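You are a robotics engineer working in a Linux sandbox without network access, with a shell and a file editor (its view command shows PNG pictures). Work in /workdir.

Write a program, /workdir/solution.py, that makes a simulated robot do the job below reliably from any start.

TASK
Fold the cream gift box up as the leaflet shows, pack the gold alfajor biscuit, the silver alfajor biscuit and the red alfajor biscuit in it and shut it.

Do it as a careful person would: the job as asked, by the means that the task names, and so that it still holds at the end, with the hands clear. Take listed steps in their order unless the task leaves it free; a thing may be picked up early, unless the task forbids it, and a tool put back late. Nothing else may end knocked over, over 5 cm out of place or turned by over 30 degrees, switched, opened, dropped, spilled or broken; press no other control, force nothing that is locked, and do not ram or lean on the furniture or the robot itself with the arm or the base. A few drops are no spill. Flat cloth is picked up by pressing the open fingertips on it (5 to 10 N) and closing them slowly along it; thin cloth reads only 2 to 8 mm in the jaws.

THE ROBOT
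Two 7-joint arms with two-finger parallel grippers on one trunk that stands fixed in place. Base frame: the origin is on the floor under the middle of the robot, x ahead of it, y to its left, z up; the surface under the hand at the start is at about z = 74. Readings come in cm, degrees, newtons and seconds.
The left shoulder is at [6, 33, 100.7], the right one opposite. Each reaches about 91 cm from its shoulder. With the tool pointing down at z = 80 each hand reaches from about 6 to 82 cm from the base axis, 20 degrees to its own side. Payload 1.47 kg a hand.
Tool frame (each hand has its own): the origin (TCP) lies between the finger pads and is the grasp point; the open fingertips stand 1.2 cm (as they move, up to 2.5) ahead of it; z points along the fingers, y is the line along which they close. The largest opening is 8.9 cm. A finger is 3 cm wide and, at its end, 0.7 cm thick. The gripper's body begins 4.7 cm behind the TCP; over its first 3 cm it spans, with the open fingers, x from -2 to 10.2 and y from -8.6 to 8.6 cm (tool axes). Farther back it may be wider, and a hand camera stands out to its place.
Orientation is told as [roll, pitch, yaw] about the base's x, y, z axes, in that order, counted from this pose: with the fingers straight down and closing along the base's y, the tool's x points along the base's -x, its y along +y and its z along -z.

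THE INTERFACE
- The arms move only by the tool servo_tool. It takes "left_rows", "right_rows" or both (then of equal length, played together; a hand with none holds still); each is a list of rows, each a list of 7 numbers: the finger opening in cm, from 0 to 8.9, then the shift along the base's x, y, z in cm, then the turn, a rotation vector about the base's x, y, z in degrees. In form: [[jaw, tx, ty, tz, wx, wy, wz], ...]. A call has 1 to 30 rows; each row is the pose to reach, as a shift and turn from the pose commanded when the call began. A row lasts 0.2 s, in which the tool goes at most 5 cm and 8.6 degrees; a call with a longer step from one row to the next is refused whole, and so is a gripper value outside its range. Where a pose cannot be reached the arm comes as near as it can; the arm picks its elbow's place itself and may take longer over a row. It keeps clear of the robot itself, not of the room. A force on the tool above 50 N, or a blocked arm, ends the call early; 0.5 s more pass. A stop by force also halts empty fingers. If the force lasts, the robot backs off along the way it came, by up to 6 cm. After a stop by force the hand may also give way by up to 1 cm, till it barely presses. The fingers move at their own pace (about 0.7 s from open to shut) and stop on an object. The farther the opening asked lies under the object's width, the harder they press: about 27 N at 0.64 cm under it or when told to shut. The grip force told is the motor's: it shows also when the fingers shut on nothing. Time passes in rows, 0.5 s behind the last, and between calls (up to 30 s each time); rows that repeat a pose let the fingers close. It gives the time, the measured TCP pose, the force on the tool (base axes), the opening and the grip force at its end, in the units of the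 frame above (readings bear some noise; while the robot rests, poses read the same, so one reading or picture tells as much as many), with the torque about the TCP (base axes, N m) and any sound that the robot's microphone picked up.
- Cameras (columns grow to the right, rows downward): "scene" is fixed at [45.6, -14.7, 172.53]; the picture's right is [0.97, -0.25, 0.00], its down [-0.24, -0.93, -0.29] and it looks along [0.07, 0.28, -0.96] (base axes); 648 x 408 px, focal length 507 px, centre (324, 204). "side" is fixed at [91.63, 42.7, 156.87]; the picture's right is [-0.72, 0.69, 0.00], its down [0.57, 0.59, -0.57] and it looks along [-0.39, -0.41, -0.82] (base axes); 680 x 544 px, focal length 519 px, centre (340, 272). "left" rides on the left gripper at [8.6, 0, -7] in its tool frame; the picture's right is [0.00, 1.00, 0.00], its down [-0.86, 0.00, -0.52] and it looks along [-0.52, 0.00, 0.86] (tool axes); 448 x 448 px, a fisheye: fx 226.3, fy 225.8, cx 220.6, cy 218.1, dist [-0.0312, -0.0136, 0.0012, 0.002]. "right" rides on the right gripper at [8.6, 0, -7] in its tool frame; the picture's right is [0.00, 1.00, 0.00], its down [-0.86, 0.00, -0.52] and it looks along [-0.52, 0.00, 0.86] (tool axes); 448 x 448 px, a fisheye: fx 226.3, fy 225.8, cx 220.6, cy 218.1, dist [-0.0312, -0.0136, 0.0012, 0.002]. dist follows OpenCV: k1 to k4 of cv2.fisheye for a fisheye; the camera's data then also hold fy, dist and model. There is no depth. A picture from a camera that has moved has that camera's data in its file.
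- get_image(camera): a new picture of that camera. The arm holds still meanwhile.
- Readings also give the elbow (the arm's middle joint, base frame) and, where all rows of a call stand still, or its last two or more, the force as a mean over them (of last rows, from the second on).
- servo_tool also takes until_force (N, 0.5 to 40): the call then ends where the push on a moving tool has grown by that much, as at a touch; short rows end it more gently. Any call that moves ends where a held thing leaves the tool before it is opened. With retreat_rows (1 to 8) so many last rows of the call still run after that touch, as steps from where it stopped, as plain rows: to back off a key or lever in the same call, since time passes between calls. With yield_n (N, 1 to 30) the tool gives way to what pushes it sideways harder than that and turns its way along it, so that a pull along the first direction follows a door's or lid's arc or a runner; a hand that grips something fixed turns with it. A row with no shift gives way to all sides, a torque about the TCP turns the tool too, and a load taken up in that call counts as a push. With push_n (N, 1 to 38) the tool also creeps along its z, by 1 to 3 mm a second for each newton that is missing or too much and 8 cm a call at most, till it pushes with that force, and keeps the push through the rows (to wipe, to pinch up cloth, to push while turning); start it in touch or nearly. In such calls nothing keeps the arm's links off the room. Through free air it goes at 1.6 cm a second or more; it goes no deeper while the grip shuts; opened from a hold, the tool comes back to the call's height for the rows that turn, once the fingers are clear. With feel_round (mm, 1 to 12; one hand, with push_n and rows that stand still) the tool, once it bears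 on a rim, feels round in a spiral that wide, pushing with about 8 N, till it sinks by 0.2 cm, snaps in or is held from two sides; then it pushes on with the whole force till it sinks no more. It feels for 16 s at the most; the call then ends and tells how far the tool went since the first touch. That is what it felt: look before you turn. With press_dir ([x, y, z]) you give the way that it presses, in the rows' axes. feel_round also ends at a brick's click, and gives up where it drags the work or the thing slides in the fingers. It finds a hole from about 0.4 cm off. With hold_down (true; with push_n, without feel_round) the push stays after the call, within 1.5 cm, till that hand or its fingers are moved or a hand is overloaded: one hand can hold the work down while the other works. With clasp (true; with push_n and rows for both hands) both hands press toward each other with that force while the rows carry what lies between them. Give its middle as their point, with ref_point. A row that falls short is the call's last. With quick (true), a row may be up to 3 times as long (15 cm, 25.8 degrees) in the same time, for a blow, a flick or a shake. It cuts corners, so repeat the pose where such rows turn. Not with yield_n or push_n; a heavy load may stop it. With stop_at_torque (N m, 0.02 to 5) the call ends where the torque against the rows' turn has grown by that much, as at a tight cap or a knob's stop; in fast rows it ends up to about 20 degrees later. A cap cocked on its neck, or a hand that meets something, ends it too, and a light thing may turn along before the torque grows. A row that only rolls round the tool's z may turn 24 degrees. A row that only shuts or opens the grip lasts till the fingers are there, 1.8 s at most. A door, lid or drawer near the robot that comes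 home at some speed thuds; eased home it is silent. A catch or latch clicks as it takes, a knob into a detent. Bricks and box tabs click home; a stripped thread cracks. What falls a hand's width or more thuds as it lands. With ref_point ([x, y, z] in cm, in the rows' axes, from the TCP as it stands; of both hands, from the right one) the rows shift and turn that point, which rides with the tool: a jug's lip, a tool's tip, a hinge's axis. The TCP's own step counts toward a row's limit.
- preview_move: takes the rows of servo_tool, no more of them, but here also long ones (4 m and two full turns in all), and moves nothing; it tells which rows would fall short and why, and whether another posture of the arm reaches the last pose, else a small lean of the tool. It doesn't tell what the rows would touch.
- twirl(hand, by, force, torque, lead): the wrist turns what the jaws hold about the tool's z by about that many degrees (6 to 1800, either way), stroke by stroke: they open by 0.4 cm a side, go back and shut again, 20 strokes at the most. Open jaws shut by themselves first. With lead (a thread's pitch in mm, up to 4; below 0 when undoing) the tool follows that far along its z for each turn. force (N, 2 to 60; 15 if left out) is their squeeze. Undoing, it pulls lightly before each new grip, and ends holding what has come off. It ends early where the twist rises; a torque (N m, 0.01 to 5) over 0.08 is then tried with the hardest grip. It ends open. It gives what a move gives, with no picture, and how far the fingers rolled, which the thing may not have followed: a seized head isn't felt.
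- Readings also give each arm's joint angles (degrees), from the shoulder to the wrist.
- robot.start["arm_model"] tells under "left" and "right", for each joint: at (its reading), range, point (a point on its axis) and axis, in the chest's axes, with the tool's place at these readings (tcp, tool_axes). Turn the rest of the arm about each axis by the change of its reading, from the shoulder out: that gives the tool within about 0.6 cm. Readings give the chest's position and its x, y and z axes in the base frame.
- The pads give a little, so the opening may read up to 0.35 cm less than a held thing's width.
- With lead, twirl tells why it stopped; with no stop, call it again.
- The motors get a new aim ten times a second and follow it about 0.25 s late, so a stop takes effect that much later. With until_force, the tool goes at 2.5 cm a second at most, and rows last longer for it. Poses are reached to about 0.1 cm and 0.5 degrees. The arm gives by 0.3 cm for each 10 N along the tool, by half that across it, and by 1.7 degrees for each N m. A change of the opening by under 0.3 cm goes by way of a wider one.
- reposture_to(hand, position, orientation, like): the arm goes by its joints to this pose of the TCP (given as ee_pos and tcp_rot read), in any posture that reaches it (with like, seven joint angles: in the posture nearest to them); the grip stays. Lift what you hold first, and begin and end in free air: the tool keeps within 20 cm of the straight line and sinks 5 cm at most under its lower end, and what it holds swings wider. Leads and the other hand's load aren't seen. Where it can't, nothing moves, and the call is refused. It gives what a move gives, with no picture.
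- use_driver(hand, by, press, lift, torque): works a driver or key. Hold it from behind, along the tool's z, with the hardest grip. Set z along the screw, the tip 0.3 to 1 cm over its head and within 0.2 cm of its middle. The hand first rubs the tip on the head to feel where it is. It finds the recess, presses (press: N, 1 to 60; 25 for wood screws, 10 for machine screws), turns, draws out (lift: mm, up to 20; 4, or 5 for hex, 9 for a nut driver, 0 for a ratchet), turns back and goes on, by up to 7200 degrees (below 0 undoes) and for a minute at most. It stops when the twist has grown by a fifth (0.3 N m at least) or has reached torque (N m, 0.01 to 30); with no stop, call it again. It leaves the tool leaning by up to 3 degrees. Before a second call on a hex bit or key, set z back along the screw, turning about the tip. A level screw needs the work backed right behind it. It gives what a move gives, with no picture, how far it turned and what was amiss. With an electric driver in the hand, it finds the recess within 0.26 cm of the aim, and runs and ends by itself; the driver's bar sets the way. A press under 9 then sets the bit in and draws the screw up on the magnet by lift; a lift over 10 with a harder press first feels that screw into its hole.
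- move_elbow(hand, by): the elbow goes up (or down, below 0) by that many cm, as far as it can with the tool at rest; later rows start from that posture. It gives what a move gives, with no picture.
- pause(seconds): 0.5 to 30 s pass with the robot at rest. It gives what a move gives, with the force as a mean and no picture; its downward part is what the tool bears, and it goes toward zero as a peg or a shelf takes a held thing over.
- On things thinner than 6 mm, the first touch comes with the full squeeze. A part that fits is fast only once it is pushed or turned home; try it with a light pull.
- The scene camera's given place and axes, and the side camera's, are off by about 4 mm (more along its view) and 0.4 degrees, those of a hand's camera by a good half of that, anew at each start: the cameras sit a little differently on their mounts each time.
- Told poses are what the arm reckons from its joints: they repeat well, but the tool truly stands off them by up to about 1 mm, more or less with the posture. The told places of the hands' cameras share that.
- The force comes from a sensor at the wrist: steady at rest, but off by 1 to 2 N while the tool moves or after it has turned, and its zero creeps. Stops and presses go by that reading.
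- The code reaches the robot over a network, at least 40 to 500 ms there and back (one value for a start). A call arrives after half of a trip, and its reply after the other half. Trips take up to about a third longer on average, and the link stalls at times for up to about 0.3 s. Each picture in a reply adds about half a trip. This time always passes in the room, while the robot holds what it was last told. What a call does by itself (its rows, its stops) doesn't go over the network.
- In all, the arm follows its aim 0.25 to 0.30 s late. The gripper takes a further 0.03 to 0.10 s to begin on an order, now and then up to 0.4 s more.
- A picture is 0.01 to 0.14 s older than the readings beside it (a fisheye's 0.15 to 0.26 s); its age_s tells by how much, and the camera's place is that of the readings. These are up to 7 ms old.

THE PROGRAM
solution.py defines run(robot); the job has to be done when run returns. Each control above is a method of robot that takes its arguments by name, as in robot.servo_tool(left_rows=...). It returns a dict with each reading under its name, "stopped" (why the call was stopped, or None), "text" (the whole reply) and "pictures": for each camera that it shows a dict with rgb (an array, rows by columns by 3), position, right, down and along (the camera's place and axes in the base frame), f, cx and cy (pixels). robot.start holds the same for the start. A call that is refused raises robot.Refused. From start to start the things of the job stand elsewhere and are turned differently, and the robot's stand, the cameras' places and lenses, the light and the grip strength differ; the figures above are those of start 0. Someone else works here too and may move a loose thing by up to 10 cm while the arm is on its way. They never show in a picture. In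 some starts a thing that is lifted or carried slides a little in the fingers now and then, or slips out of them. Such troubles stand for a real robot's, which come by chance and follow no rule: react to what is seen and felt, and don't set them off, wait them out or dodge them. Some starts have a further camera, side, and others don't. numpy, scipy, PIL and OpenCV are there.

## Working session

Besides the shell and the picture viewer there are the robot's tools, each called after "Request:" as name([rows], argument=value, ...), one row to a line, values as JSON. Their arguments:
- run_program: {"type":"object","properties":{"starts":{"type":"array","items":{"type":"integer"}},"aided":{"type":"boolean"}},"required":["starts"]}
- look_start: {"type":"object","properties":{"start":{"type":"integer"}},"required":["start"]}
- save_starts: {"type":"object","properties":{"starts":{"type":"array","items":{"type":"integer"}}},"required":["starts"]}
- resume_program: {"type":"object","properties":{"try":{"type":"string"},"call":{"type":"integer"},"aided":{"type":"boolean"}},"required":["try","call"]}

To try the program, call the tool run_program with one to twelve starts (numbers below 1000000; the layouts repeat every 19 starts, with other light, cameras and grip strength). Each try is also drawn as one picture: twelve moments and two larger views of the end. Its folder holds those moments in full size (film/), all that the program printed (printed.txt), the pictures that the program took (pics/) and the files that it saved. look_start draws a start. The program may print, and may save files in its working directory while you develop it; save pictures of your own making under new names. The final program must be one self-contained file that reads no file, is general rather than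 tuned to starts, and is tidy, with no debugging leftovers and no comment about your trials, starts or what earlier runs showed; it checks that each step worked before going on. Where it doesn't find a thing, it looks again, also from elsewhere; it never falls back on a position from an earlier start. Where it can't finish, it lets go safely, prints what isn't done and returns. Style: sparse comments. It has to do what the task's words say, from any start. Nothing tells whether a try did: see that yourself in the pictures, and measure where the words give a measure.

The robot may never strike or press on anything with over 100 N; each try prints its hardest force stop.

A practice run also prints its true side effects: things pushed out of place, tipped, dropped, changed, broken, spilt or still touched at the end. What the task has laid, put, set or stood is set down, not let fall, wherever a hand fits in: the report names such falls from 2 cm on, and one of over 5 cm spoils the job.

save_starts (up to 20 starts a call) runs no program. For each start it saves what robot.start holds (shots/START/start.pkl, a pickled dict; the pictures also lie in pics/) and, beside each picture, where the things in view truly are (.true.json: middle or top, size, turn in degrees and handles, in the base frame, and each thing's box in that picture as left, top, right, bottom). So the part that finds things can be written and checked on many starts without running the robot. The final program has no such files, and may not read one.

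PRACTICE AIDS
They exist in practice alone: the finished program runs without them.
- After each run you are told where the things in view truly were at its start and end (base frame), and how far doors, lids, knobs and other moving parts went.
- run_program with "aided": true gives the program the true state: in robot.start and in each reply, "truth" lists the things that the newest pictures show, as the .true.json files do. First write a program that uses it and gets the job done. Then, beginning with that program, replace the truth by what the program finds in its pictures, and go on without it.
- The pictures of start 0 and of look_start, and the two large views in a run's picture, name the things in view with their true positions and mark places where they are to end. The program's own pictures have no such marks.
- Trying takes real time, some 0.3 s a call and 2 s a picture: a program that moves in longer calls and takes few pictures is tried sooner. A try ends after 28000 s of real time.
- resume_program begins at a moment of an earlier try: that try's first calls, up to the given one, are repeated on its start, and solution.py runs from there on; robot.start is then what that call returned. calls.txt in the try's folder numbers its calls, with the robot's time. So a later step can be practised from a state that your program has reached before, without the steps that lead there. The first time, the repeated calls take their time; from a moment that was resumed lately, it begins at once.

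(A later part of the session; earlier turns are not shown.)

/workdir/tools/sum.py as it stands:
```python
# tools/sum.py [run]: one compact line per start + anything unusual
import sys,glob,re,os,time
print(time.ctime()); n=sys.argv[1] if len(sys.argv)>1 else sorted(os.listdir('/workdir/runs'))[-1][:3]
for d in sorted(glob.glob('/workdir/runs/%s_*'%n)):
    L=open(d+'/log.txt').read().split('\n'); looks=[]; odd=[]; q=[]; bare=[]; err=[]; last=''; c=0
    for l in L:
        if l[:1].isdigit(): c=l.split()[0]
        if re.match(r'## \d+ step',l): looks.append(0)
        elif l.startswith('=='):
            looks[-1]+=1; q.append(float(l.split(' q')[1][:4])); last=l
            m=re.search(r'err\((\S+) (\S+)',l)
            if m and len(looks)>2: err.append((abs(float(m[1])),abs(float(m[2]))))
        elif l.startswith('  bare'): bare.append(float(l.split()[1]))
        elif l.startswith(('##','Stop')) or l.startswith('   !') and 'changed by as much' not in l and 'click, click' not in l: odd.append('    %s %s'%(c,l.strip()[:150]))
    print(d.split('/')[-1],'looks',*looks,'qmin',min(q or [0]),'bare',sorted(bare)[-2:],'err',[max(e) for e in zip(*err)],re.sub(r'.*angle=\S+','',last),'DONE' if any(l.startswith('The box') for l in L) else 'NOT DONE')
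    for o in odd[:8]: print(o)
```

```bash
cd /workdir && python3 tools/sum.py
```

```text
Wed Dec 23 01:21:21 2026
037_start1 looks 2 4 2 2 3 0 qmin 0.85 bare [0.0, 0.0] err [0.15, 0.12]  NOT DONE
    214 ! ['right hand out of reach, approached as far as the arm can: row 8 (row 8: joint 1 at its end (1 is at the shoulder); short by 0.8 cm and 4.0 degree
    214 ## FAILED a move ended early (out of reach)
    216 ! ['right hand out of reach, approached as far as the arm can: row 1 (row 1: joint 1 at its end (1 is at the shoulder); short by 1.1 cm and 0.0 degree
    217 ! ['right hand out of reach, approached as far as the arm can: row 1 (row 1: joint 1 at its end (1 is at the shoulder); short by 1.7 cm and 0.0 degree
    218 ! ['right hand out of reach, approached as far as the arm can: row 1 (row 1: joint 1 at its end (1 is at the shoulder); short by 2.1 cm and 0.0 degree
    218 ## FAILED a move ended early (out of reach)
    220 ! ['right hand out of reach, approached as far as the arm can: row 1 (row 1: joint 1 at its end (1 is at the shoulder); short by 1.1 cm and 0.0 degree
    221 ! ['right hand out of reach, approached as far as the arm can: row 1 (row 1: joint 1 at its end (1 is at the shoulder); short by 2.1 cm and 0.0 degree
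037_start17 looks 1 8 2 2 3 0 qmin 0.85 bare [0.0, 0.0] err [0.27, 0.07]  NOT DONE
    274 ! ['right hand out of reach, approached as far as the arm can: row 8 (row 8: joint 1 at its end (1 is at the shoulder); short by 0.9 cm and 4.0 degree
    274 ## FAILED a move ended early (out of reach)
    276 ! ['right hand out of reach, approached as far as the arm can: row 1 (row 1: joint 1 at its end (1 is at the shoulder); short by 0.8 cm and 0.0 degree
    277 ! ['right hand out of reach, approached as far as the arm can: row 1 (row 1: joint 1 at its end (1 is at the shoulder); short by 1.5 cm and 0.0 degree
    278 ! ['right hand out of reach, approached as far as the arm can: row 1 (row 1: joint 1 at its end (1 is at the shoulder); short by 2.2 cm and 0.0 degree
    278 ## FAILED a move ended early (out of reach)
    280 ! ['right hand out of reach, approached as far as the arm can: row 1 (row 1: joint 1 at its end (1 is at the shoulder); short by 1.1 cm and 0.0 degree
    281 ! ['right hand out of reach, approached as far as the arm can: row 1 (row 1: joint 1 at its end (1 is at the shoulder); short by 2.0 cm and 0.0 degree
037_start4 looks 1 4 2 2 3 1 5 5 2 qmin 0.87 bare [0.0, 0.003] err [0.26, 0.16]  back wall=84.5/87 lid=93.9/92 flap=88.8/87 DONE
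    330 ! ['stopped in row 8 (left hand): the held thing left the tool; the commanded pose is now the measured one']
    332 ## hunt gold
    365 ! ['stopped in row 22 (left hand): the held thing left the tool; the commanded pose is now the measured one']
037_start5 looks 1 4 2 2 3 0 qmin 0.78 bare [0.0, 0.0] err [0.11, 0.12]  NOT DONE
    208 ! ['right hand out of reach, approached as far as the arm can: row 8 (row 8: joint 1 at its end (1 is at the shoulder); short by 0.7 cm and 4.0 degree
    208 ## FAILED a move ended early (out of reach)
    210 ! ['right hand out of reach, approached as far as the arm can: row 1 (row 1: joint 1 at its end (1 is at the shoulder); short by 1.0 cm and 0.0 degree
    211 ! ['right hand out of reach, approached as far as the arm can: row 1 (row 1: joint 1 at its end (1 is at the shoulder); short by 1.7 cm and 0.0 degree
    212 ! ['right hand out of reach, approached as far as the arm can: row 1 (row 1: joint 1 at its end (1 is at the shoulder); short by 2.1 cm and 0.0 degree
    212 ## FAILED a move ended early (out of reach)
    214 ! ['right hand out of reach, approached as far as the arm can: row 1 (row 1: joint 1 at its end (1 is at the shoulder); short by 1.1 cm and 0.0 degree
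    215 ! ['right hand out of reach, approached as far as the arm can: row 1 (row 1: joint 1 at its end (1 is at the shoulder); short by 2.1 cm and 0.0 degree
037_start7 looks 1 4 2 2 3 1 5 4 2 qmin 0.9 bare [0.0, 0.003] err [0.29, 0.33]  back wall=85.9/87 lid=105.8/94 flap=71.4/86 DONE
    338 ## hunt red
    356 ! ['stopped in row 1 (left hand): the held thing left the tool; the commanded pose is now the measured one']
    427 ## hunt silver
037_start9 looks 1 7 2 2 5 1 5 3 2 qmin 0.89 bare [0.004, 0.008] err [0.3, 0.15]  back wall=84.2/87 lid=102.9/94 flap=88.8/86 DONE
    234 ! ['stopped in row 3 (right hand): the held thing left the tool; the commanded pose is now the measured one']
    237 ! ['stops so far: 1, the hardest at 50 N', 'stopped in row 2 (right hand): the force on the tool passed its limit at 50 N (the readings are from after
    237 ## FAILED a move ended early (stopped in row 2 (right hand): the force on the tool passed its limit at 50 N (the readings are from after the stop) (ha
    238 ! ['stops so far: 1, the hardest at 50 N']
    239 ! ['stops so far: 1, the hardest at 50 N']
    240 ! ['stops so far: 1, the hardest at 50 N']
    241 ! ['stops so far: 1, the hardest at 50 N']
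    245 ! ['stops so far: 1, the hardest at 50 N']
```

```bash
cd /workdir && cat src/a_motion.py && cat src/b_box.py
```

```text
"""Folds the gift box as its leaflet shows, packs the three alfajores and shuts it."""
import itertools
import re

import cv2
import numpy as np
from scipy import ndimage, optimize
from scipy.spatial.transform import Rotation

HANDS = ("left", "right")
SIGN = {"left": 1, "right": -1}
OTHER = {"left": "right", "right": "left"}
TABLE = 74.0
CARD = 0.3
BACK = 5.65  # from the middle of the box's base to its front and back creases
SIDE = 10.15
MIDDLE = 4.3
RADIUS = 2.65  # of a biscuit
HOLD = 4.95  # an opening that holds a biscuit without crushing it
COLOURS = ("gold", "silver", "red")
FINGER = 0.7
OPEN = 8.9
STIFFNESS = 14.0  # N for each cm that a hand is sent into an obstacle
UP = np.array([0.0, 0.0, 1.0])
POSTURE = [60, -25, -40, 120, -18, 78, 30]


class Failed(Exception):
    pass


def vec(*values):
    return np.array(values, float)


def sin(a):
    return np.sin(np.radians(a))


def cos(a):
    return np.cos(np.radians(a))


def wrap(a, period=360.0):
    return (a + period / 2) % period - period / 2


def heading(a):
    return vec(cos(a), sin(a), 0)


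def bearing(v):
    return np.degrees(np.arctan2(v[1], v[0]))


def turn(axis, angle):
    return Rotation.from_rotvec(np.asarray(axis, float) * angle, degrees=True).as_matrix()


def turn_between(a, b):
    return Rotation.from_matrix(b @ a.T).as_rotvec(degrees=True)


def shoulder(hand):
    return vec(6, 33 * SIGN[hand], TABLE)


def finger_length(jaw):
    """How far the fingertips stand ahead of the TCP; they swing on 5.5 cm links."""
    return np.sqrt(5.5 ** 2 - (jaw / 2 - 0.9) ** 2) - 2.95


class Pose:
    def __init__(self, pos, rot, jaw):
        self.pos, self.rot, self.jaw = np.array(pos, float), rot, float(np.clip(jaw, 0, OPEN))

    @classmethod
    def at_tip(cls, tip, rot, jaw):
        return cls(tip + rot @ UP * finger_length(jaw), rot, jaw)

    @property
    def tip(self):
        return self.pos - self.rot @ UP * finger_length(self.jaw)

    def moved(self, by):
        return Pose(self.pos + by, self.rot, self.jaw)

    def with_jaw(self, jaw):
        return Pose(self.pos, self.rot, jaw)

    def at_height(self, height):
        return self.moved(UP * (TABLE + height - self.tip[2]))

    def swung(self, pivot, rot):
        return Pose(pivot + rot @ (self.pos - pivot), rot @ self.rot, self.jaw)

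    def drawn_back(self, by):
        return self.moved(self.rot @ UP * by)

    def toward(self, goal, t):
        rot = turn(turn_between(self.rot, goal.rot), t) @ self.rot
        return Pose(self.pos + (goal.pos - self.pos) * t, rot, self.jaw + (goal.jaw - self.jaw) * t)


def parked(hand):
    return Pose(vec(47, 29 * SIGN[hand], 99), turn(UP, 180), 0)


class Arms:
    """Absolute paths for the two hands on top of the robot's relative rows."""

    def __init__(self, robot):
        self.robot = robot
        self.reading = robot.pause(seconds=0.5)
        self.aim = {h: self.pose(h) for h in HANDS}
        self.zero = {h: np.zeros(3) for h in HANDS}
        self.clicks = 0

    def note(self, reply):
        self.reading = reply
        self.clicks += sum(line.count("click") for line in reply["text"].splitlines() if line.startswith("heard"))
        return reply

    def pose(self, hand):
        r = self.reading
        rot = Rotation.from_euler("xyz", r[hand + "_tcp_rot"], degrees=True).as_matrix()
        return Pose(r[hand + "_ee_pos"], rot, r[hand + "_gripper_width"])

    def force(self, hand):
        return np.array(self.reading[hand + "_wrist_force"]) - self.zero[hand]

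    def tare(self, *hands):
        for h in hands:
            self.zero[h] = np.array(self.reading[h + "_wrist_force"])

    def rows(self, hand, poses):
        start = self.aim[hand]
        return [[p.jaw, *(p.pos - start.pos).tolist(), *turn_between(start.rot, p.rot).tolist()] for p in poses]

    def subdivide(self, paths, step):
        dense, last = {h: [] for h in paths}, dict(self.aim)
        for i in range(max(map(len, paths.values()))):
            goal = {h: path[min(i, len(path) - 1)] for h, path in paths.items()}
            need = max(max(np.linalg.norm(g.pos - last[h].pos) / step,
                           np.linalg.norm(turn_between(last[h].rot, g.rot)) / 8.2) for h, g in goal.items())
            n = max(1, int(np.ceil(need - 1e-6)))
            for h, g in goal.items():
                dense[h] += [last[h].toward(g, (j + 1) / n) for j in range(n)]
            last = goal
        return dense

    def move(self, paths, step=4.0, stop_on_loss=False, **options):
        """Plays a pose or a list of poses for each hand; returns why it ended early, if it did."""
        paths = {h: [p] if isinstance(p, Pose) else list(p) for h, p in paths.items()}
        while all(paths.values()):
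            dense = self.subdivide(paths, step)
            rows = {h + "_rows": self.rows(h, d[:30]) for h, d in dense.items()}
            reply = self.note(self.robot.servo_tool(**rows, **options))
            why, done = reply["stopped"], 30
            if why:
                row = re.search(r"stopped in row (\d+)", reply["text"])
                done = int(row.group(1)) if row else 30
            short = [h for h in dense if h + " hand out of reach" in reply["text"]]
            for h, d in dense.items():
                self.aim[h] = d[:done][-1]
            wanted = dict(self.aim)
            for h in HANDS if why else short:
                self.aim[h] = self.pose(h).with_jaw(wanted[h].jaw)
            if short:
                return "out of reach"
            if why and "left the tool" not in reply["text"]:
                return why
            if why and stop_on_loss:
                return "lost"
            paths = {h: d[done:] for h, d in dense.items()}
            if why:  # a stop also lets off a hand that was pressing
                paths = {h: paths.get(h) or [wanted[h]] for h in HANDS}
        return None

    def go(self, paths, step=4.0):
        why = self.move(paths, step)
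        if why:
            raise Failed("a move ended early (%s)" % why)

    def wait(self, seconds):
        self.note(self.robot.pause(seconds=seconds))

    def rest(self):
        """Lets the free hands settle, and takes out any error that early stops have left in their aims."""
        self.wait(0.5)
        for h in HANDS:
            pose, aim = self.pose(h), self.aim[h]
            if np.linalg.norm(pose.pos - aim.pos) > 0.22 or np.linalg.norm(turn_between(pose.rot, aim.rot)) > 1:
                self.aim[h] = pose.with_jaw(aim.jaw)

    def grip(self, hand, jaw):
        self.go({hand: [self.aim[hand].with_jaw(jaw)] * 3})
        return self.pose(hand).jaw

    def settle(self, goals):
        """Makes up for what loaded arms give."""
        for _ in range(2):
            self.go({h: self.aim[h].moved(np.clip(g.pos - self.pose(h).pos, -0.5, 0.5)) for h, g in goals.items()}, 0.5)

    def travel(self, goals, height):
        """Up to a clear height, across, and down to each hand's goal."""
        paths = {}
        for h, goal in goals.items():
            start = self.aim[h]
            rise = start.at_height(max(height, start.tip[2] - TABLE))
            over = goal.at_height(max(height, goal.tip[2] - TABLE))
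            paths[h] = [rise, rise, over, over, goal]
        self.go(paths)

    def take_posture(self):
        """Brings each arm into the posture in which its wrist has room to turn either way."""
        for h in HANDS:
            for x, y, z in ((48, 26, 102), (45, 32, 106), (52, 22, 108)):
                try:
                    self.note(self.robot.reposture_to(hand=h, position=[x, y * SIGN[h], z], orientation=[0, 0, 180],
                                                      like=POSTURE))
                except self.robot.Refused:
                    continue
                self.aim[h] = Pose(vec(x, y * SIGN[h], z), turn(UP, 180), self.aim[h].jaw)
                break
            else:
                raise Failed("the %s arm found no working posture" % h)
        self.rest()

    def press(self, hand, direction, newtons, limit):
        """Advances along direction until the hand pushes that hard; False if it met nothing."""
        start = self.aim[hand].pos
        for _ in range(6):
            force = self.force(hand)
            missing = newtons + force @ direction
            if abs(missing) < max(1.2, 0.15 * newtons):
                return True
            room = limit - (self.aim[hand].pos - start) @ direction
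            if room < 0.01 and missing > 0:
                break
            self.go({hand: self.aim[hand].moved(direction * min(0.8 * missing / STIFFNESS, room))}, 0.5)
        return -self.force(hand) @ direction > 0.6 * newtons

    def bear_down(self, hand, newtons, touch=0.5):
        self.tare(hand)
        # A loaded arm creeps away from its shoulder, so the push is aimed a little toward it.
        inward = (shoulder(hand) - self.aim[hand].pos) * (1, 1, 0)
        down = -UP + 0.2 * inward / np.linalg.norm(inward)
        start = self.aim[hand].at_height(touch)
        self.go({hand: [start, start.moved(down * 0.8 * newtons / STIFFNESS)]}, 0.5)
        if not self.press(hand, -UP, newtons, 1.8):
            raise Failed("found nothing to hold down")

    def let_go(self):
        """Opens the fingers a little and draws both hands up and apart."""
        self.move({h: [self.aim[h].with_jaw(self.pose(h).jaw + 1.5)] * 3 for h in HANDS})
        self.move({h: self.aim[h].drawn_back(6).moved(UP * 2) for h in HANDS}, 1.5)
        self.move({h: [self.aim[h].at_height(20), parked(h)] for h in HANDS})


def mirrored(half):
    return half + [(x, -y) for x, y in reversed(half)]


def blank():
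    """Each panel of the flat blank: its parent, a point on its crease, its way outward and its outline."""
    panels = {
        "base": (None, (BACK, 0), 180, mirrored([(-BACK, SIDE), (BACK, SIDE)])),
        "front wall": ("base", (-BACK, 0), 180, mirrored([(-9.95, SIDE), (-BACK, SIDE)])),
        "wall top": ("front wall", (-9.95, 0), 180, mirrored([(-10.64, 9.7), (-9.95, 9.7)])),
        "inner wall": ("wall top", (-10.64, 0), 180, mirrored([(-14.8, 9.7), (-10.64, 9.7)])),
        "back wall": ("base", (BACK, 0), 0, mirrored([(BACK, SIDE), (9.95, SIDE)])),
        "lid": ("back wall", (9.95, 0), 0, mirrored([(9.95, 9.7), (20.25, 9.7)])),
        "flap": ("lid", (20.25, 0), 0, mirrored([(20.25, 9.25), (23.7, 8.15)])),
    }
    for side, s in SIGN.items():
        for name, parent, (x, y), outward, outline in (
                ("side", "base", (0, SIDE), 90, [(-5.3, SIDE), (-5.3, 14.5), (5.3, 14.5), (5.3, SIDE)]),
                ("front ear", side + " side", (-5.3, 12), 180,
                 [(-10.9, 10.4), (-10.9, 13.2), (-9.0, 14.3), (-5.3, 14.3), (-5.3, 10.4)]),
                ("back ear", side + " side", (5.3, 12), 0,
                 [(5.3, 10.4), (5.3, 14.3), (8.5, 14.3), (10.35, 13.2), (10.35, 10.4)]),
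                ("wing", "lid", (16.2, 9.7), 90,
                 [(10.5, 9.7), (11.4, 11.5), (12.7, 12.7), (14.3, 13.25), (18.2, 13.25), (19.5, 9.7)])):
            panels[side + " " + name] = (parent, (x, y * s), outward * s, [(u, v * s) for u, v in outline])
    return panels


def dotted(outline):
    corners = np.array(outline, float)
    return np.vstack([np.linspace(a, b, int(np.linalg.norm(b - a) / 0.7) + 1, endpoint=False)
                      for a, b in zip(corners, np.roll(corners, -1, 0))])


PANELS = blank()
RIMS = {name: np.stack([np.insert(dotted(p[3]), 2, z, 1) for z in (0, CARD / 2, CARD)]) for name, p in PANELS.items()}
PLACE = ("x", "y", "angle")


class Box(dict):
    """Where the box lies and how far each crease is folded. Its own x runs from the base to the lid.

    "tipped" is a fold of the back wall that has left the lid on the table and raised the tray instead.
    """

    def __missing__(self, name):
        return 0.0

    def changed(self, names, values):
        return Box({**self, **dict(zip(names, values))})

    def point(self, x, y, z=0.0):
        return vec(self["x"], self["y"], TABLE) + turn(UP, self["angle"]) @ vec(x, y, z)

    @property
    def middle(self):
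        """The middle of the whole blank, about which it is turned."""
        return self.point(MIDDLE, 0)

    def placed(self, middle, angle):
        return self.changed(PLACE, (*(middle - heading(angle) * MIDDLE)[:2], angle))

    def rims(self):
        """Each panel's outline in the robot's frame, at its two faces and between them."""
        frames, rims = {None: (turn(UP, self["angle"]), self.point(0, 0))}, []
        for name, (parent, pivot, outward, _) in PANELS.items():
            rot, shift = frames[parent]
            angle = self[name] + self["tipped"] * (name in ("base", "back wall"))
            if angle:
                fold, pivot = turn(heading(outward - 90), angle), vec(*pivot, CARD / 2)
                rot, shift = rot @ fold, shift + rot @ (pivot - fold @ pivot)
            frames[name] = rot, shift
            rims.append(RIMS[name] @ rot.T + shift)
        return rims

    def local(self, point):
        return ((point - self.point(0, 0)) @ turn(UP, self["angle"]))[..., :2]

    def holds(self, point):
        return (abs(self.local(point)) < (BACK, SIDE)).all(-1)
```

```bash
cd /workdir && cat src/d_fold.py
```

```text
class Crease:
    """A level fold line: u runs outward from it along the table and z up from the table."""

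    def __init__(self, box, x, y, outward):
        outward += box["angle"]
        self.origin, self.out = box.point(x, y), heading(outward)
        self.along = np.cross(UP, self.out)
        self.yaw = 180 + wrap(outward - 90, 180)
        self.hand = "left" if self.out[1] > 0 else "right"

    def point(self, u, z):
        return self.origin + self.out * u + UP * z

    def pose(self, u, z, lean, jaw=0.0, edge=0.0):
        """The hand leans outward; the point of its tips that lies edge cm outward of their middle is at u, z."""
        tilt = turn(self.along, lean)
        return Pose.at_tip(self.point(u, z) - tilt @ self.out * edge, tilt @ turn(UP, self.yaw), jaw)

    def pad(self, u, z, lean, jaw=3.0):
        return self.pose(u, z, lean, jaw, jaw / 2)

    def span(self, inner, outer):
        """One fingertip at each of two points."""
        return self.pad(*outer, -bearing(outer - inner), np.linalg.norm(outer - inner))

    def pad_at(self, pose):
        across = pose.rot[:, 1] * np.sign(pose.rot[:, 1] @ self.out)
        d = pose.tip + across * pose.jaw / 2 - self.origin
        return vec(d @ self.out, d[2])


def chain(*links, off=CARD / 2):
    """u, z at the end of panels given as (length, fold), and off cm to the outside of the last one."""
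    point, angle = vec(0, CARD / 2), 0
    for length, fold in links:
        angle += fold
        point = point + length * vec(cos(angle), sin(angle))
    return point + off * vec(sin(angle), -cos(angle))


class Folder:
    """The single folds. The crease that is worked on runs away from the robot, with a hand on either side."""

    def __init__(self, arms, eyes):
        self.arms, self.eyes = arms, eyes

    def crease(self, panel):
        _, pivot, outward, _ = PANELS[panel]
        return Crease(self.eyes.box, *pivot, outward)

    def approach(self, goals, height):
        self.arms.travel(goals, height)
        self.arms.rest()
        if self.eyes.bare_share() > 0.03:
            raise Failed("the box is no longer where it was")

    def hold(self, crease, u, newtons, ready, lean=24):
        holder = OTHER[crease.hand]
        self.approach({holder: crease.pose(u, 1.5, -lean), crease.hand: ready}, 14)
        self.arms.bear_down(holder, newtons, CARD + FINGER * sin(lean))

    def pry(self, crease, length, squeeze, angle, ease_down=False):
        """Lifts a flat panel by friction on its edge, so that it keeps a set and a finger fits under it."""
        arms, hand = self.arms, crease.hand
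        for newtons in squeeze * vec(1, 0.8, 1.25):
            arms.go({hand: crease.pad(length + 1.0, 1.0, 7)})
            arms.tare(hand)
            arms.go({hand: crease.pad(length + 1.0, -0.15, 7)}, 0.4)
            if not arms.press(hand, -UP, 3.5, 0.8):
                raise Failed("found no table beside the card")
            arms.go({hand: arms.aim[hand].moved(-crease.out * (0.9 + newtons / 11))}, 0.4)
            if not arms.press(hand, -crease.out, newtons, 1.2):
                raise Failed("found no edge to lift")
            u, z = crease.pad_at(arms.pose(hand))
            crease.origin = crease.point(u - length, 0)
            radius = crease.pad_at(arms.aim[hand])[0]
            arms.go({hand: [crease.pad(radius * cos(a), z + radius * sin(a), 7) for a in np.linspace(0, angle, 8)]}, 0.6)
            arms.wait(2)
            held = arms.force(hand) @ crease.out > 0.3 * newtons
            if ease_down and held:
                arms.go({hand: crease.pad(radius, 0.45, 7)}, 0.3)
            u, z = crease.pad_at(arms.pose(hand))
            arms.go({hand: [crease.pad(u, z, 7), crease.pad(length + 1.0, z + 0.3, 7)]}, 0.6)
            if held:
                return
        raise Failed("the edge kept slipping off the finger")

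    def slip_under(self, crease, length):
        self.arms.go({crease.hand: [crease.pad(length + 1.0, 0.9, 20), crease.pad(length + 0.8, 0.15, 20)]}, 0.8)
        return crease.pad(length - 0.3, 0.15, 20)

    def fold_up(self, panel, length, peak, hold_at, hold_n=20, squeeze=10):
        """Folds a panel up from the table, and past its place, since the card springs back by two fifths."""
        arms, crease = self.arms, self.crease(panel)
        self.hold(crease, hold_at, hold_n, crease.pad(length + 1, 1, 7), 26)
        if self.eyes.box[panel] < 20:
            self.pry(crease, length, squeeze, 39)
        path = [self.slip_under(crease, length)]
        for a in np.arange(10, peak + 1, 10):
            lean, bite = np.interp(a, [70, 140], [20, 28]), np.interp(a, [40, 90], [0.5, 0.9])
            on_edge = chain((length, a)) - bite * vec(sin(lean), cos(lean)) - vec(0.25, 0)
            path.append(crease.pad(*(on_edge if a < 70 else chain((length - bite, a + 3))), lean))
        arms.go({crease.hand: path}, 0.7)
        arms.wait(8)
        back = [crease.pad(*chain((length - 0.6, a)), 25) for a in np.linspace(peak, peak / 2, 5)]
        arms.go({crease.hand: back + [back[-1].at_height(6.5)]}, 1.5)
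        return crease

    def wing(self, side, peak):
        crease = self.crease(side + " wing")
        if self.eyes.box[side + " wing"] < 65:
            crease = self.fold_up(side + " wing", 3.55, 150, -9)
        else:
            self.hold(crease, -9, 20, crease.pose(3, 6, 25))

        def finger(a, gap=0.0):
            return crease.pose(*chain((2.65, a), off=0.15 + gap), 25, 0, FINGER * np.clip((a - 155) / 15, -1, 1))

        self.arms.travel({side: finger(70, 1.2)}, 6)
        self.arms.go({side: [finger(a) for a in np.linspace(75, peak, 10)] + [finger(peak, -0.4)]}, 0.7)
        self.arms.wait(4)
        self.arms.go({side: [finger(a, 0.2) for a in np.linspace(peak, 90, 6)] + [finger(90, 1).at_height(7)]}, 1.2)

    def ears(self, side, ends):
        """Swings the ears at the ends of a raised side into the box."""
        arms, crease = self.arms, self.crease(side + " side")
        self.hold(crease, -11, 18, crease.pose(3, 7, 0), 26)
        for end in ends:
            away = heading(self.eyes.box["angle"]) * (1 if end == "back" else -1)

            def finger(a, gap=0.0):
                # Pushing low down keeps the side from tipping inward, which would dig the ear's corner in.
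                lean, z = np.interp(a, [50, 110], [20, 0]), np.interp(a, [50, 110], [1.0, 1.6])
                ear, normal = away * cos(a) - crease.out * sin(a), away * sin(a) + crease.out * cos(a)
                corner = away * 1.5 * np.clip(a / 30, 0, 1) + crease.out * FINGER * np.clip((90 - a) / 15, -1, 1)
                tip = crease.point(0.2, z) + away * 5.3 + ear * 3.4 + normal * (0.15 + gap) + corner
                return Pose.at_tip(tip, crease.pose(0, 0, lean).rot, 0)

            arms.travel({side: finger(0, 2.5)}, 6)
            arms.go({side: [finger(a) for a in range(0, 151, 15)]}, 1.2)
            arms.wait(3)
            arms.go({side: [finger(a) for a in (125, 100, 80)] + [finger(80).at_height(6)]}, 2)

    def raise_front(self):
        """Raises the front wall and breaks the crease at its top; the other hand goes on holding the base."""
        arms, crease, length = self.arms, self.crease("front wall"), 9.15
        hand = crease.hand
        self.hold(crease, -8, 20, crease.pad(length + 1, 1, 7), 38)
        if self.eyes.box["front wall"] < 16:
            self.pry(crease, length, 6, 16, ease_down=True)
            self.pry(crease, length, 5.5, 44)
        path = [self.slip_under(crease, length)]
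        for a in range(10, 91, 10):
            lean, bite = np.interp(a, [60, 90], [20, 0]), np.interp(a, [40, 80], [0.5, 2.86])
            path.append(crease.pad(*chain((length, a)) - bite * vec(sin(lean), cos(lean)) - vec(0.25 * (a < 70), 0), lean))
        arms.go({hand: path}, 1)
        arms.go({hand: crease.pad(0.15, 4.7, 0)}, 0.5)
        arms.wait(3)

        def pinch(wall, top):
            return crease.pose(*chain((4.3, wall), (0.24, top), off=0), 90 - wall - top)

        arms.go({hand: [pinch(90, 0)] * 4}, 0.4)
        if not 0.1 < arms.pose(hand).jaw < 0.7:
            raise Failed("the front wall is not between the fingers")
        arms.go({hand: [pinch(*folds) for folds in ((65, 30), (45, 55), (25, 78), (15, 90))]}, 0.4)
        arms.wait(7)
        arms.go({hand: [pinch(30, 75), pinch(50, 50)]}, 0.5)
        arms.grip(hand, 4.8)
        return crease

    def roll_in(self, crease):
        """One fingertip rolls the inner wall over the ears while the other finger backs the front wall."""
        arms, hand = self.arms, crease.hand

        def fingers(wall, top, inner, gap=0.0):
            slope = wall + top + inner
            tip = chain((4.3, wall), (0.69, top), (3.0, inner), off=0.15 + gap + max(0, FINGER * sin(145 - slope)))
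            if slope <= 190:
                return crease.pose(*tip, 35, 4.8, -2.4)
            pose = crease.span(tip, vec(0.15, 1.45))
            return pose.moved(-UP * 0.6).with_jaw(pose.jaw - 0.3) if inner > 20 else pose

        arms.travel({hand: fingers(35, 45, 0, 1)}, 10)
        for folds in ((52, 52, 0), (68, 60, 3), (80, 72, 5), (87, 86, 8), (90, 95, 15), (90, 95, 40), (90, 93, 65)):
            arms.go({hand: fingers(*folds)}, 0.3)
        arms.go({hand: crease.pose(-0.9, 1.1, -6, 2.1)}, 0.3)
        arms.aim[hand] = arms.aim[hand].with_jaw(0)
        for leans in ((-6, -6, -3, 0, 3, 6), (6, 6, 6), (6, 6, 6), (6, 0, -6, 0, 6), (6, 6, 6), (6, 6, 6)):
            arms.go({hand: [crease.pose(0.75 - arms.pose(hand).jaw / 2, 1.2, lean) for lean in leans]}, 0.3)
            if arms.pose(hand).jaw < 1.3:
                break
        arms.go({hand: [crease.pose(-0.35, 1.0, -3)] * 3}, 0.3)
        arms.wait(4)
        arms.go({hand: [crease.pose(-0.35, 1.0, 0, 0.9), crease.pose(-0.35, 0.6, 0, 0.9)]}, 0.2)
        arms.grip(hand, 4)

    def seat_tabs(self, crease):
        arms, hand = self.arms, crease.hand
        for along in (0, -5.5, 5.5):
            arms.travel({hand: crease.pose(-0.55, 5.6, 0).moved(crease.along * along)}, 7)
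            arms.bear_down(hand, 25, 4.6)
            arms.wait(3)
            if arms.clicks >= 2:
                return

    def raise_back(self):
        """Folds the back wall by tipping the stiff tray up; the lid stays on the table for its own folds."""
        arms, crease = self.arms, self.crease("base")
        hand = crease.hand

        def pinch(a, jaw, z=2.3):
            return crease.pose(*chain((10.95, a), off=-z), -a, jaw)

        def finger(a, gap=0.0):
            return crease.pose(*chain((11.45, a)) - 1.5 * heading(max(a, 60))[:2] + vec(gap, 0), 30, 0, -FINGER)

        self.hold(crease, -2.3, 20, pinch(0, 4, 7), 48)
        arms.go({hand: pinch(0, 4)}, 2)
        if not 0.75 < arms.grip(hand, 0.5) < 1.5:
            raise Failed("the front wall is not between the fingers")
        arms.go({hand: [pinch(a, 0.5) for a in np.linspace(0, 42, 10)]}, 1.2)
        arms.wait(3)
        arms.go({hand: [pinch(a, 0.5) for a in np.linspace(42, 18, 5)] + [pinch(18, 4)] * 2 + [pinch(18, 4, 6)]}, 1.5)
        arms.travel({hand: finger(10, 3)}, 9)
        arms.go({hand: [finger(a) for a in np.linspace(10, 90, 12)]}, 1.2)
        arms.wait(5)
        arms.go({hand: [finger(a) for a in np.linspace(90, 45, 6)] + [finger(45, 3)]}, 1.5)

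    def carry(self, middle, angle, tipped):
        """Slides the box by its left side to a new place and turn, and rocks it until the tray is tipped so far."""
        arms, box, hand = self.arms, self.eyes.box, "left"
        hinge, across = box.point(BACK, 0, CARD / 2), heading(box["angle"] + 90)
        tip = hinge + turn(across, box["tipped"]) @ (box.point(box["tipped"] / 40, SIDE, 2.45) - hinge)
        pinch = Pose.at_tip(tip, turn(across, 0.4 * box["tipped"]) @ turn(UP, 180 + box["angle"]), 0)
        self.approach({hand: pinch.with_jaw(4).drawn_back(5), "right": parked("right")}, 15)
        arms.go({hand: pinch.with_jaw(4)}, 2)
        if not 0.1 < arms.grip(hand, 0) < 0.7:
            raise Failed("the box's side is not between the fingers")
        shift = (middle + heading(angle) * (BACK - MIDDLE) - hinge) * (1, 1, 0)
        by, rock = wrap(angle - box["angle"]), tipped - box["tipped"]
        arms.go({hand: [pinch.swung(hinge, turn(UP, by * t) @ turn(across, rock * t)).moved(shift * t)
                        for t in np.linspace(0, 1, 20)]}, 1.5)
        arms.grip(hand, 2.5)
        arms.go({hand: arms.aim[hand].drawn_back(5)}, 2)
        self.eyes.box = box.placed(middle, angle).changed(("tipped", "back wall"), (tipped, box["back wall"] - rock))

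    def shut(self):
        """Tucks the flap in. It is creased no further than needed, for its spring against the wall holds the lid."""
        arms, crease = self.arms, self.crease("back wall")
        rear, front = crease.hand, OTHER[crease.hand]

        def behind(wall, lid, gap=0.0):
            touch = chain((4.3, wall), (np.interp(lid, [10, 50], [8.7, 6]), lid), off=0.15 + gap)
            return crease.pose(*touch, np.interp(wall, [40, 60], [50, 30]), 0, -FINGER)

        def on_wall(u, z):
            return crease.pose(u, z, -55, 0, -FINGER)

        def on_lid(lid, gap=0.0):
            return chain((4.3, 90), (8, lid), off=0.15 + gap)

        def on_flap(lid, flap):
            return chain((4.3, 90), (10.3, lid), (2.3, flap))

        def tuck(point):
            return crease.pose(*point, -35, 3, -1.5)

        self.approach({front: on_wall(-10.7, 5.4), rear: behind(35, 0).moved(crease.out * 3)}, 17)
        arms.bear_down(front, 14, 5.1)
        arms.go({rear: [behind(wall, 0) for wall in range(35, 91, 5)]}, 1.2)
        arms.go({rear: [behind(90, lid) for lid in range(0, 51, 5)]}, 0.8)
        arms.wait(4)
        arms.go({front: [on_wall(-10.7, 5.4), on_wall(-16, 6), tuck((-17, 12)), tuck(on_flap(50, 25))]}, 1.5)
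        arms.tare(front)
        arms.go({front: [tuck(on_flap(*folds)) for folds in ((50, 40), (50, 55), (52, 70))]}, 0.4)
        stop = crease.pose(0.15, 3.8, 25, 0, -FINGER)
        arms.go({rear: [behind(90, 50, 1), stop.moved(crease.out * 2 + UP * 3), stop.moved(crease.out * 1.5), stop]}, 1)
        arms.go({front: tuck(on_flap(57, 85))}, 0.4)
        for flap in (110, 116, 122):
            path = [crease.span(on_flap(lid, flap), on_lid(lid, 0.15)) for lid in (60, 65, 70, 75)]
            arms.go({front: path[0]}, 0.4)
            arms.settle({front: path[0], rear: stop})
            arms.go({front: [p.moved(arms.aim[front].pos - path[0].pos) for p in path]}, 0.4)
            if arms.force(front)[2] < 7:
                break
        else:
            raise Failed("the flap does not go in")
        arms.go({front: [crease.span(vec(u, 5.4), on_lid(77)) for u in (-11, -12.8)], rear: stop}, 0.2)
        arms.go({front: [crease.span(on_lid(lid) - (5, 1.5), on_lid(lid)) for lid in (84, 91)]}, 0.2)
        arms.wait(7)
        arms.go({front: arms.aim[front].at_height(9), rear: stop.moved(crease.out * 3)}, 0.5)

    def slide_blank(self, middle):
        """Slides the flat blank under a fingertip of each hand, and turns it as far toward square as they can."""
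        arms, box, table = self.arms, self.eyes.box, self.eyes.table
        start, needed = box.middle, wrap(-box["angle"])
        spots = [box.point(*p) for p in mirrored([(-12.7, 7), (-8, 12.2), (0, 12.5), (7.6, 12.3), (16.2, 11.4), (21.8, 6)])]
        options = []
        for by in np.clip(needed, -75, 75) * vec(1, 0.7, 0.4, 0):
            for pair in itertools.permutations(spots, 2):
                way = np.array([pair] + [(pair - start) @ turn(UP, by * t).T + middle for t in (0, 0.5, 1)])
                skew = max(abs(wrap(bearing(left - right) - 90)) for left, right in way)
                stretch = np.linalg.norm(way - [shoulder(h) for h in HANDS], axis=-1).max()
                apart = np.linalg.norm(pair[0] - pair[1])
                if (skew < 56 and stretch < 69 and apart > 22 and table.at(table.inset, way).min() > 2.5
                        and table.at(table.room, way + vec(9, 0, 0)).min() > 3):
                    options.append((abs(by) + apart - 0.3 * skew, by, pair))
        if not options:
            raise Failed("the blank is out of reach")
        _, by, pair = max(options, key=lambda option: option[0])
        self.approach({h: Pose.at_tip(p + UP * 1.5, turn(UP, 180 - by / 2), 0) for h, p in zip(HANDS, pair)}, 8)
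        for h in HANDS:
            arms.bear_down(h, 10, CARD)
        arms.go({h: arms.aim[h].moved(middle - start) for h in HANDS}, 1)
        for _ in range(3):
            for h in HANDS:
                arms.press(h, -UP, 10, 1)
            arms.go({h: [arms.aim[h].swung(middle, turn(UP, a)) for a in np.linspace(0, by / 3, 6)] for h in HANDS}, 1)
        arms.go({h: arms.aim[h].at_height(2) for h in HANDS}, 1)
        self.eyes.box = box.placed(middle, box["angle"] + by)
```

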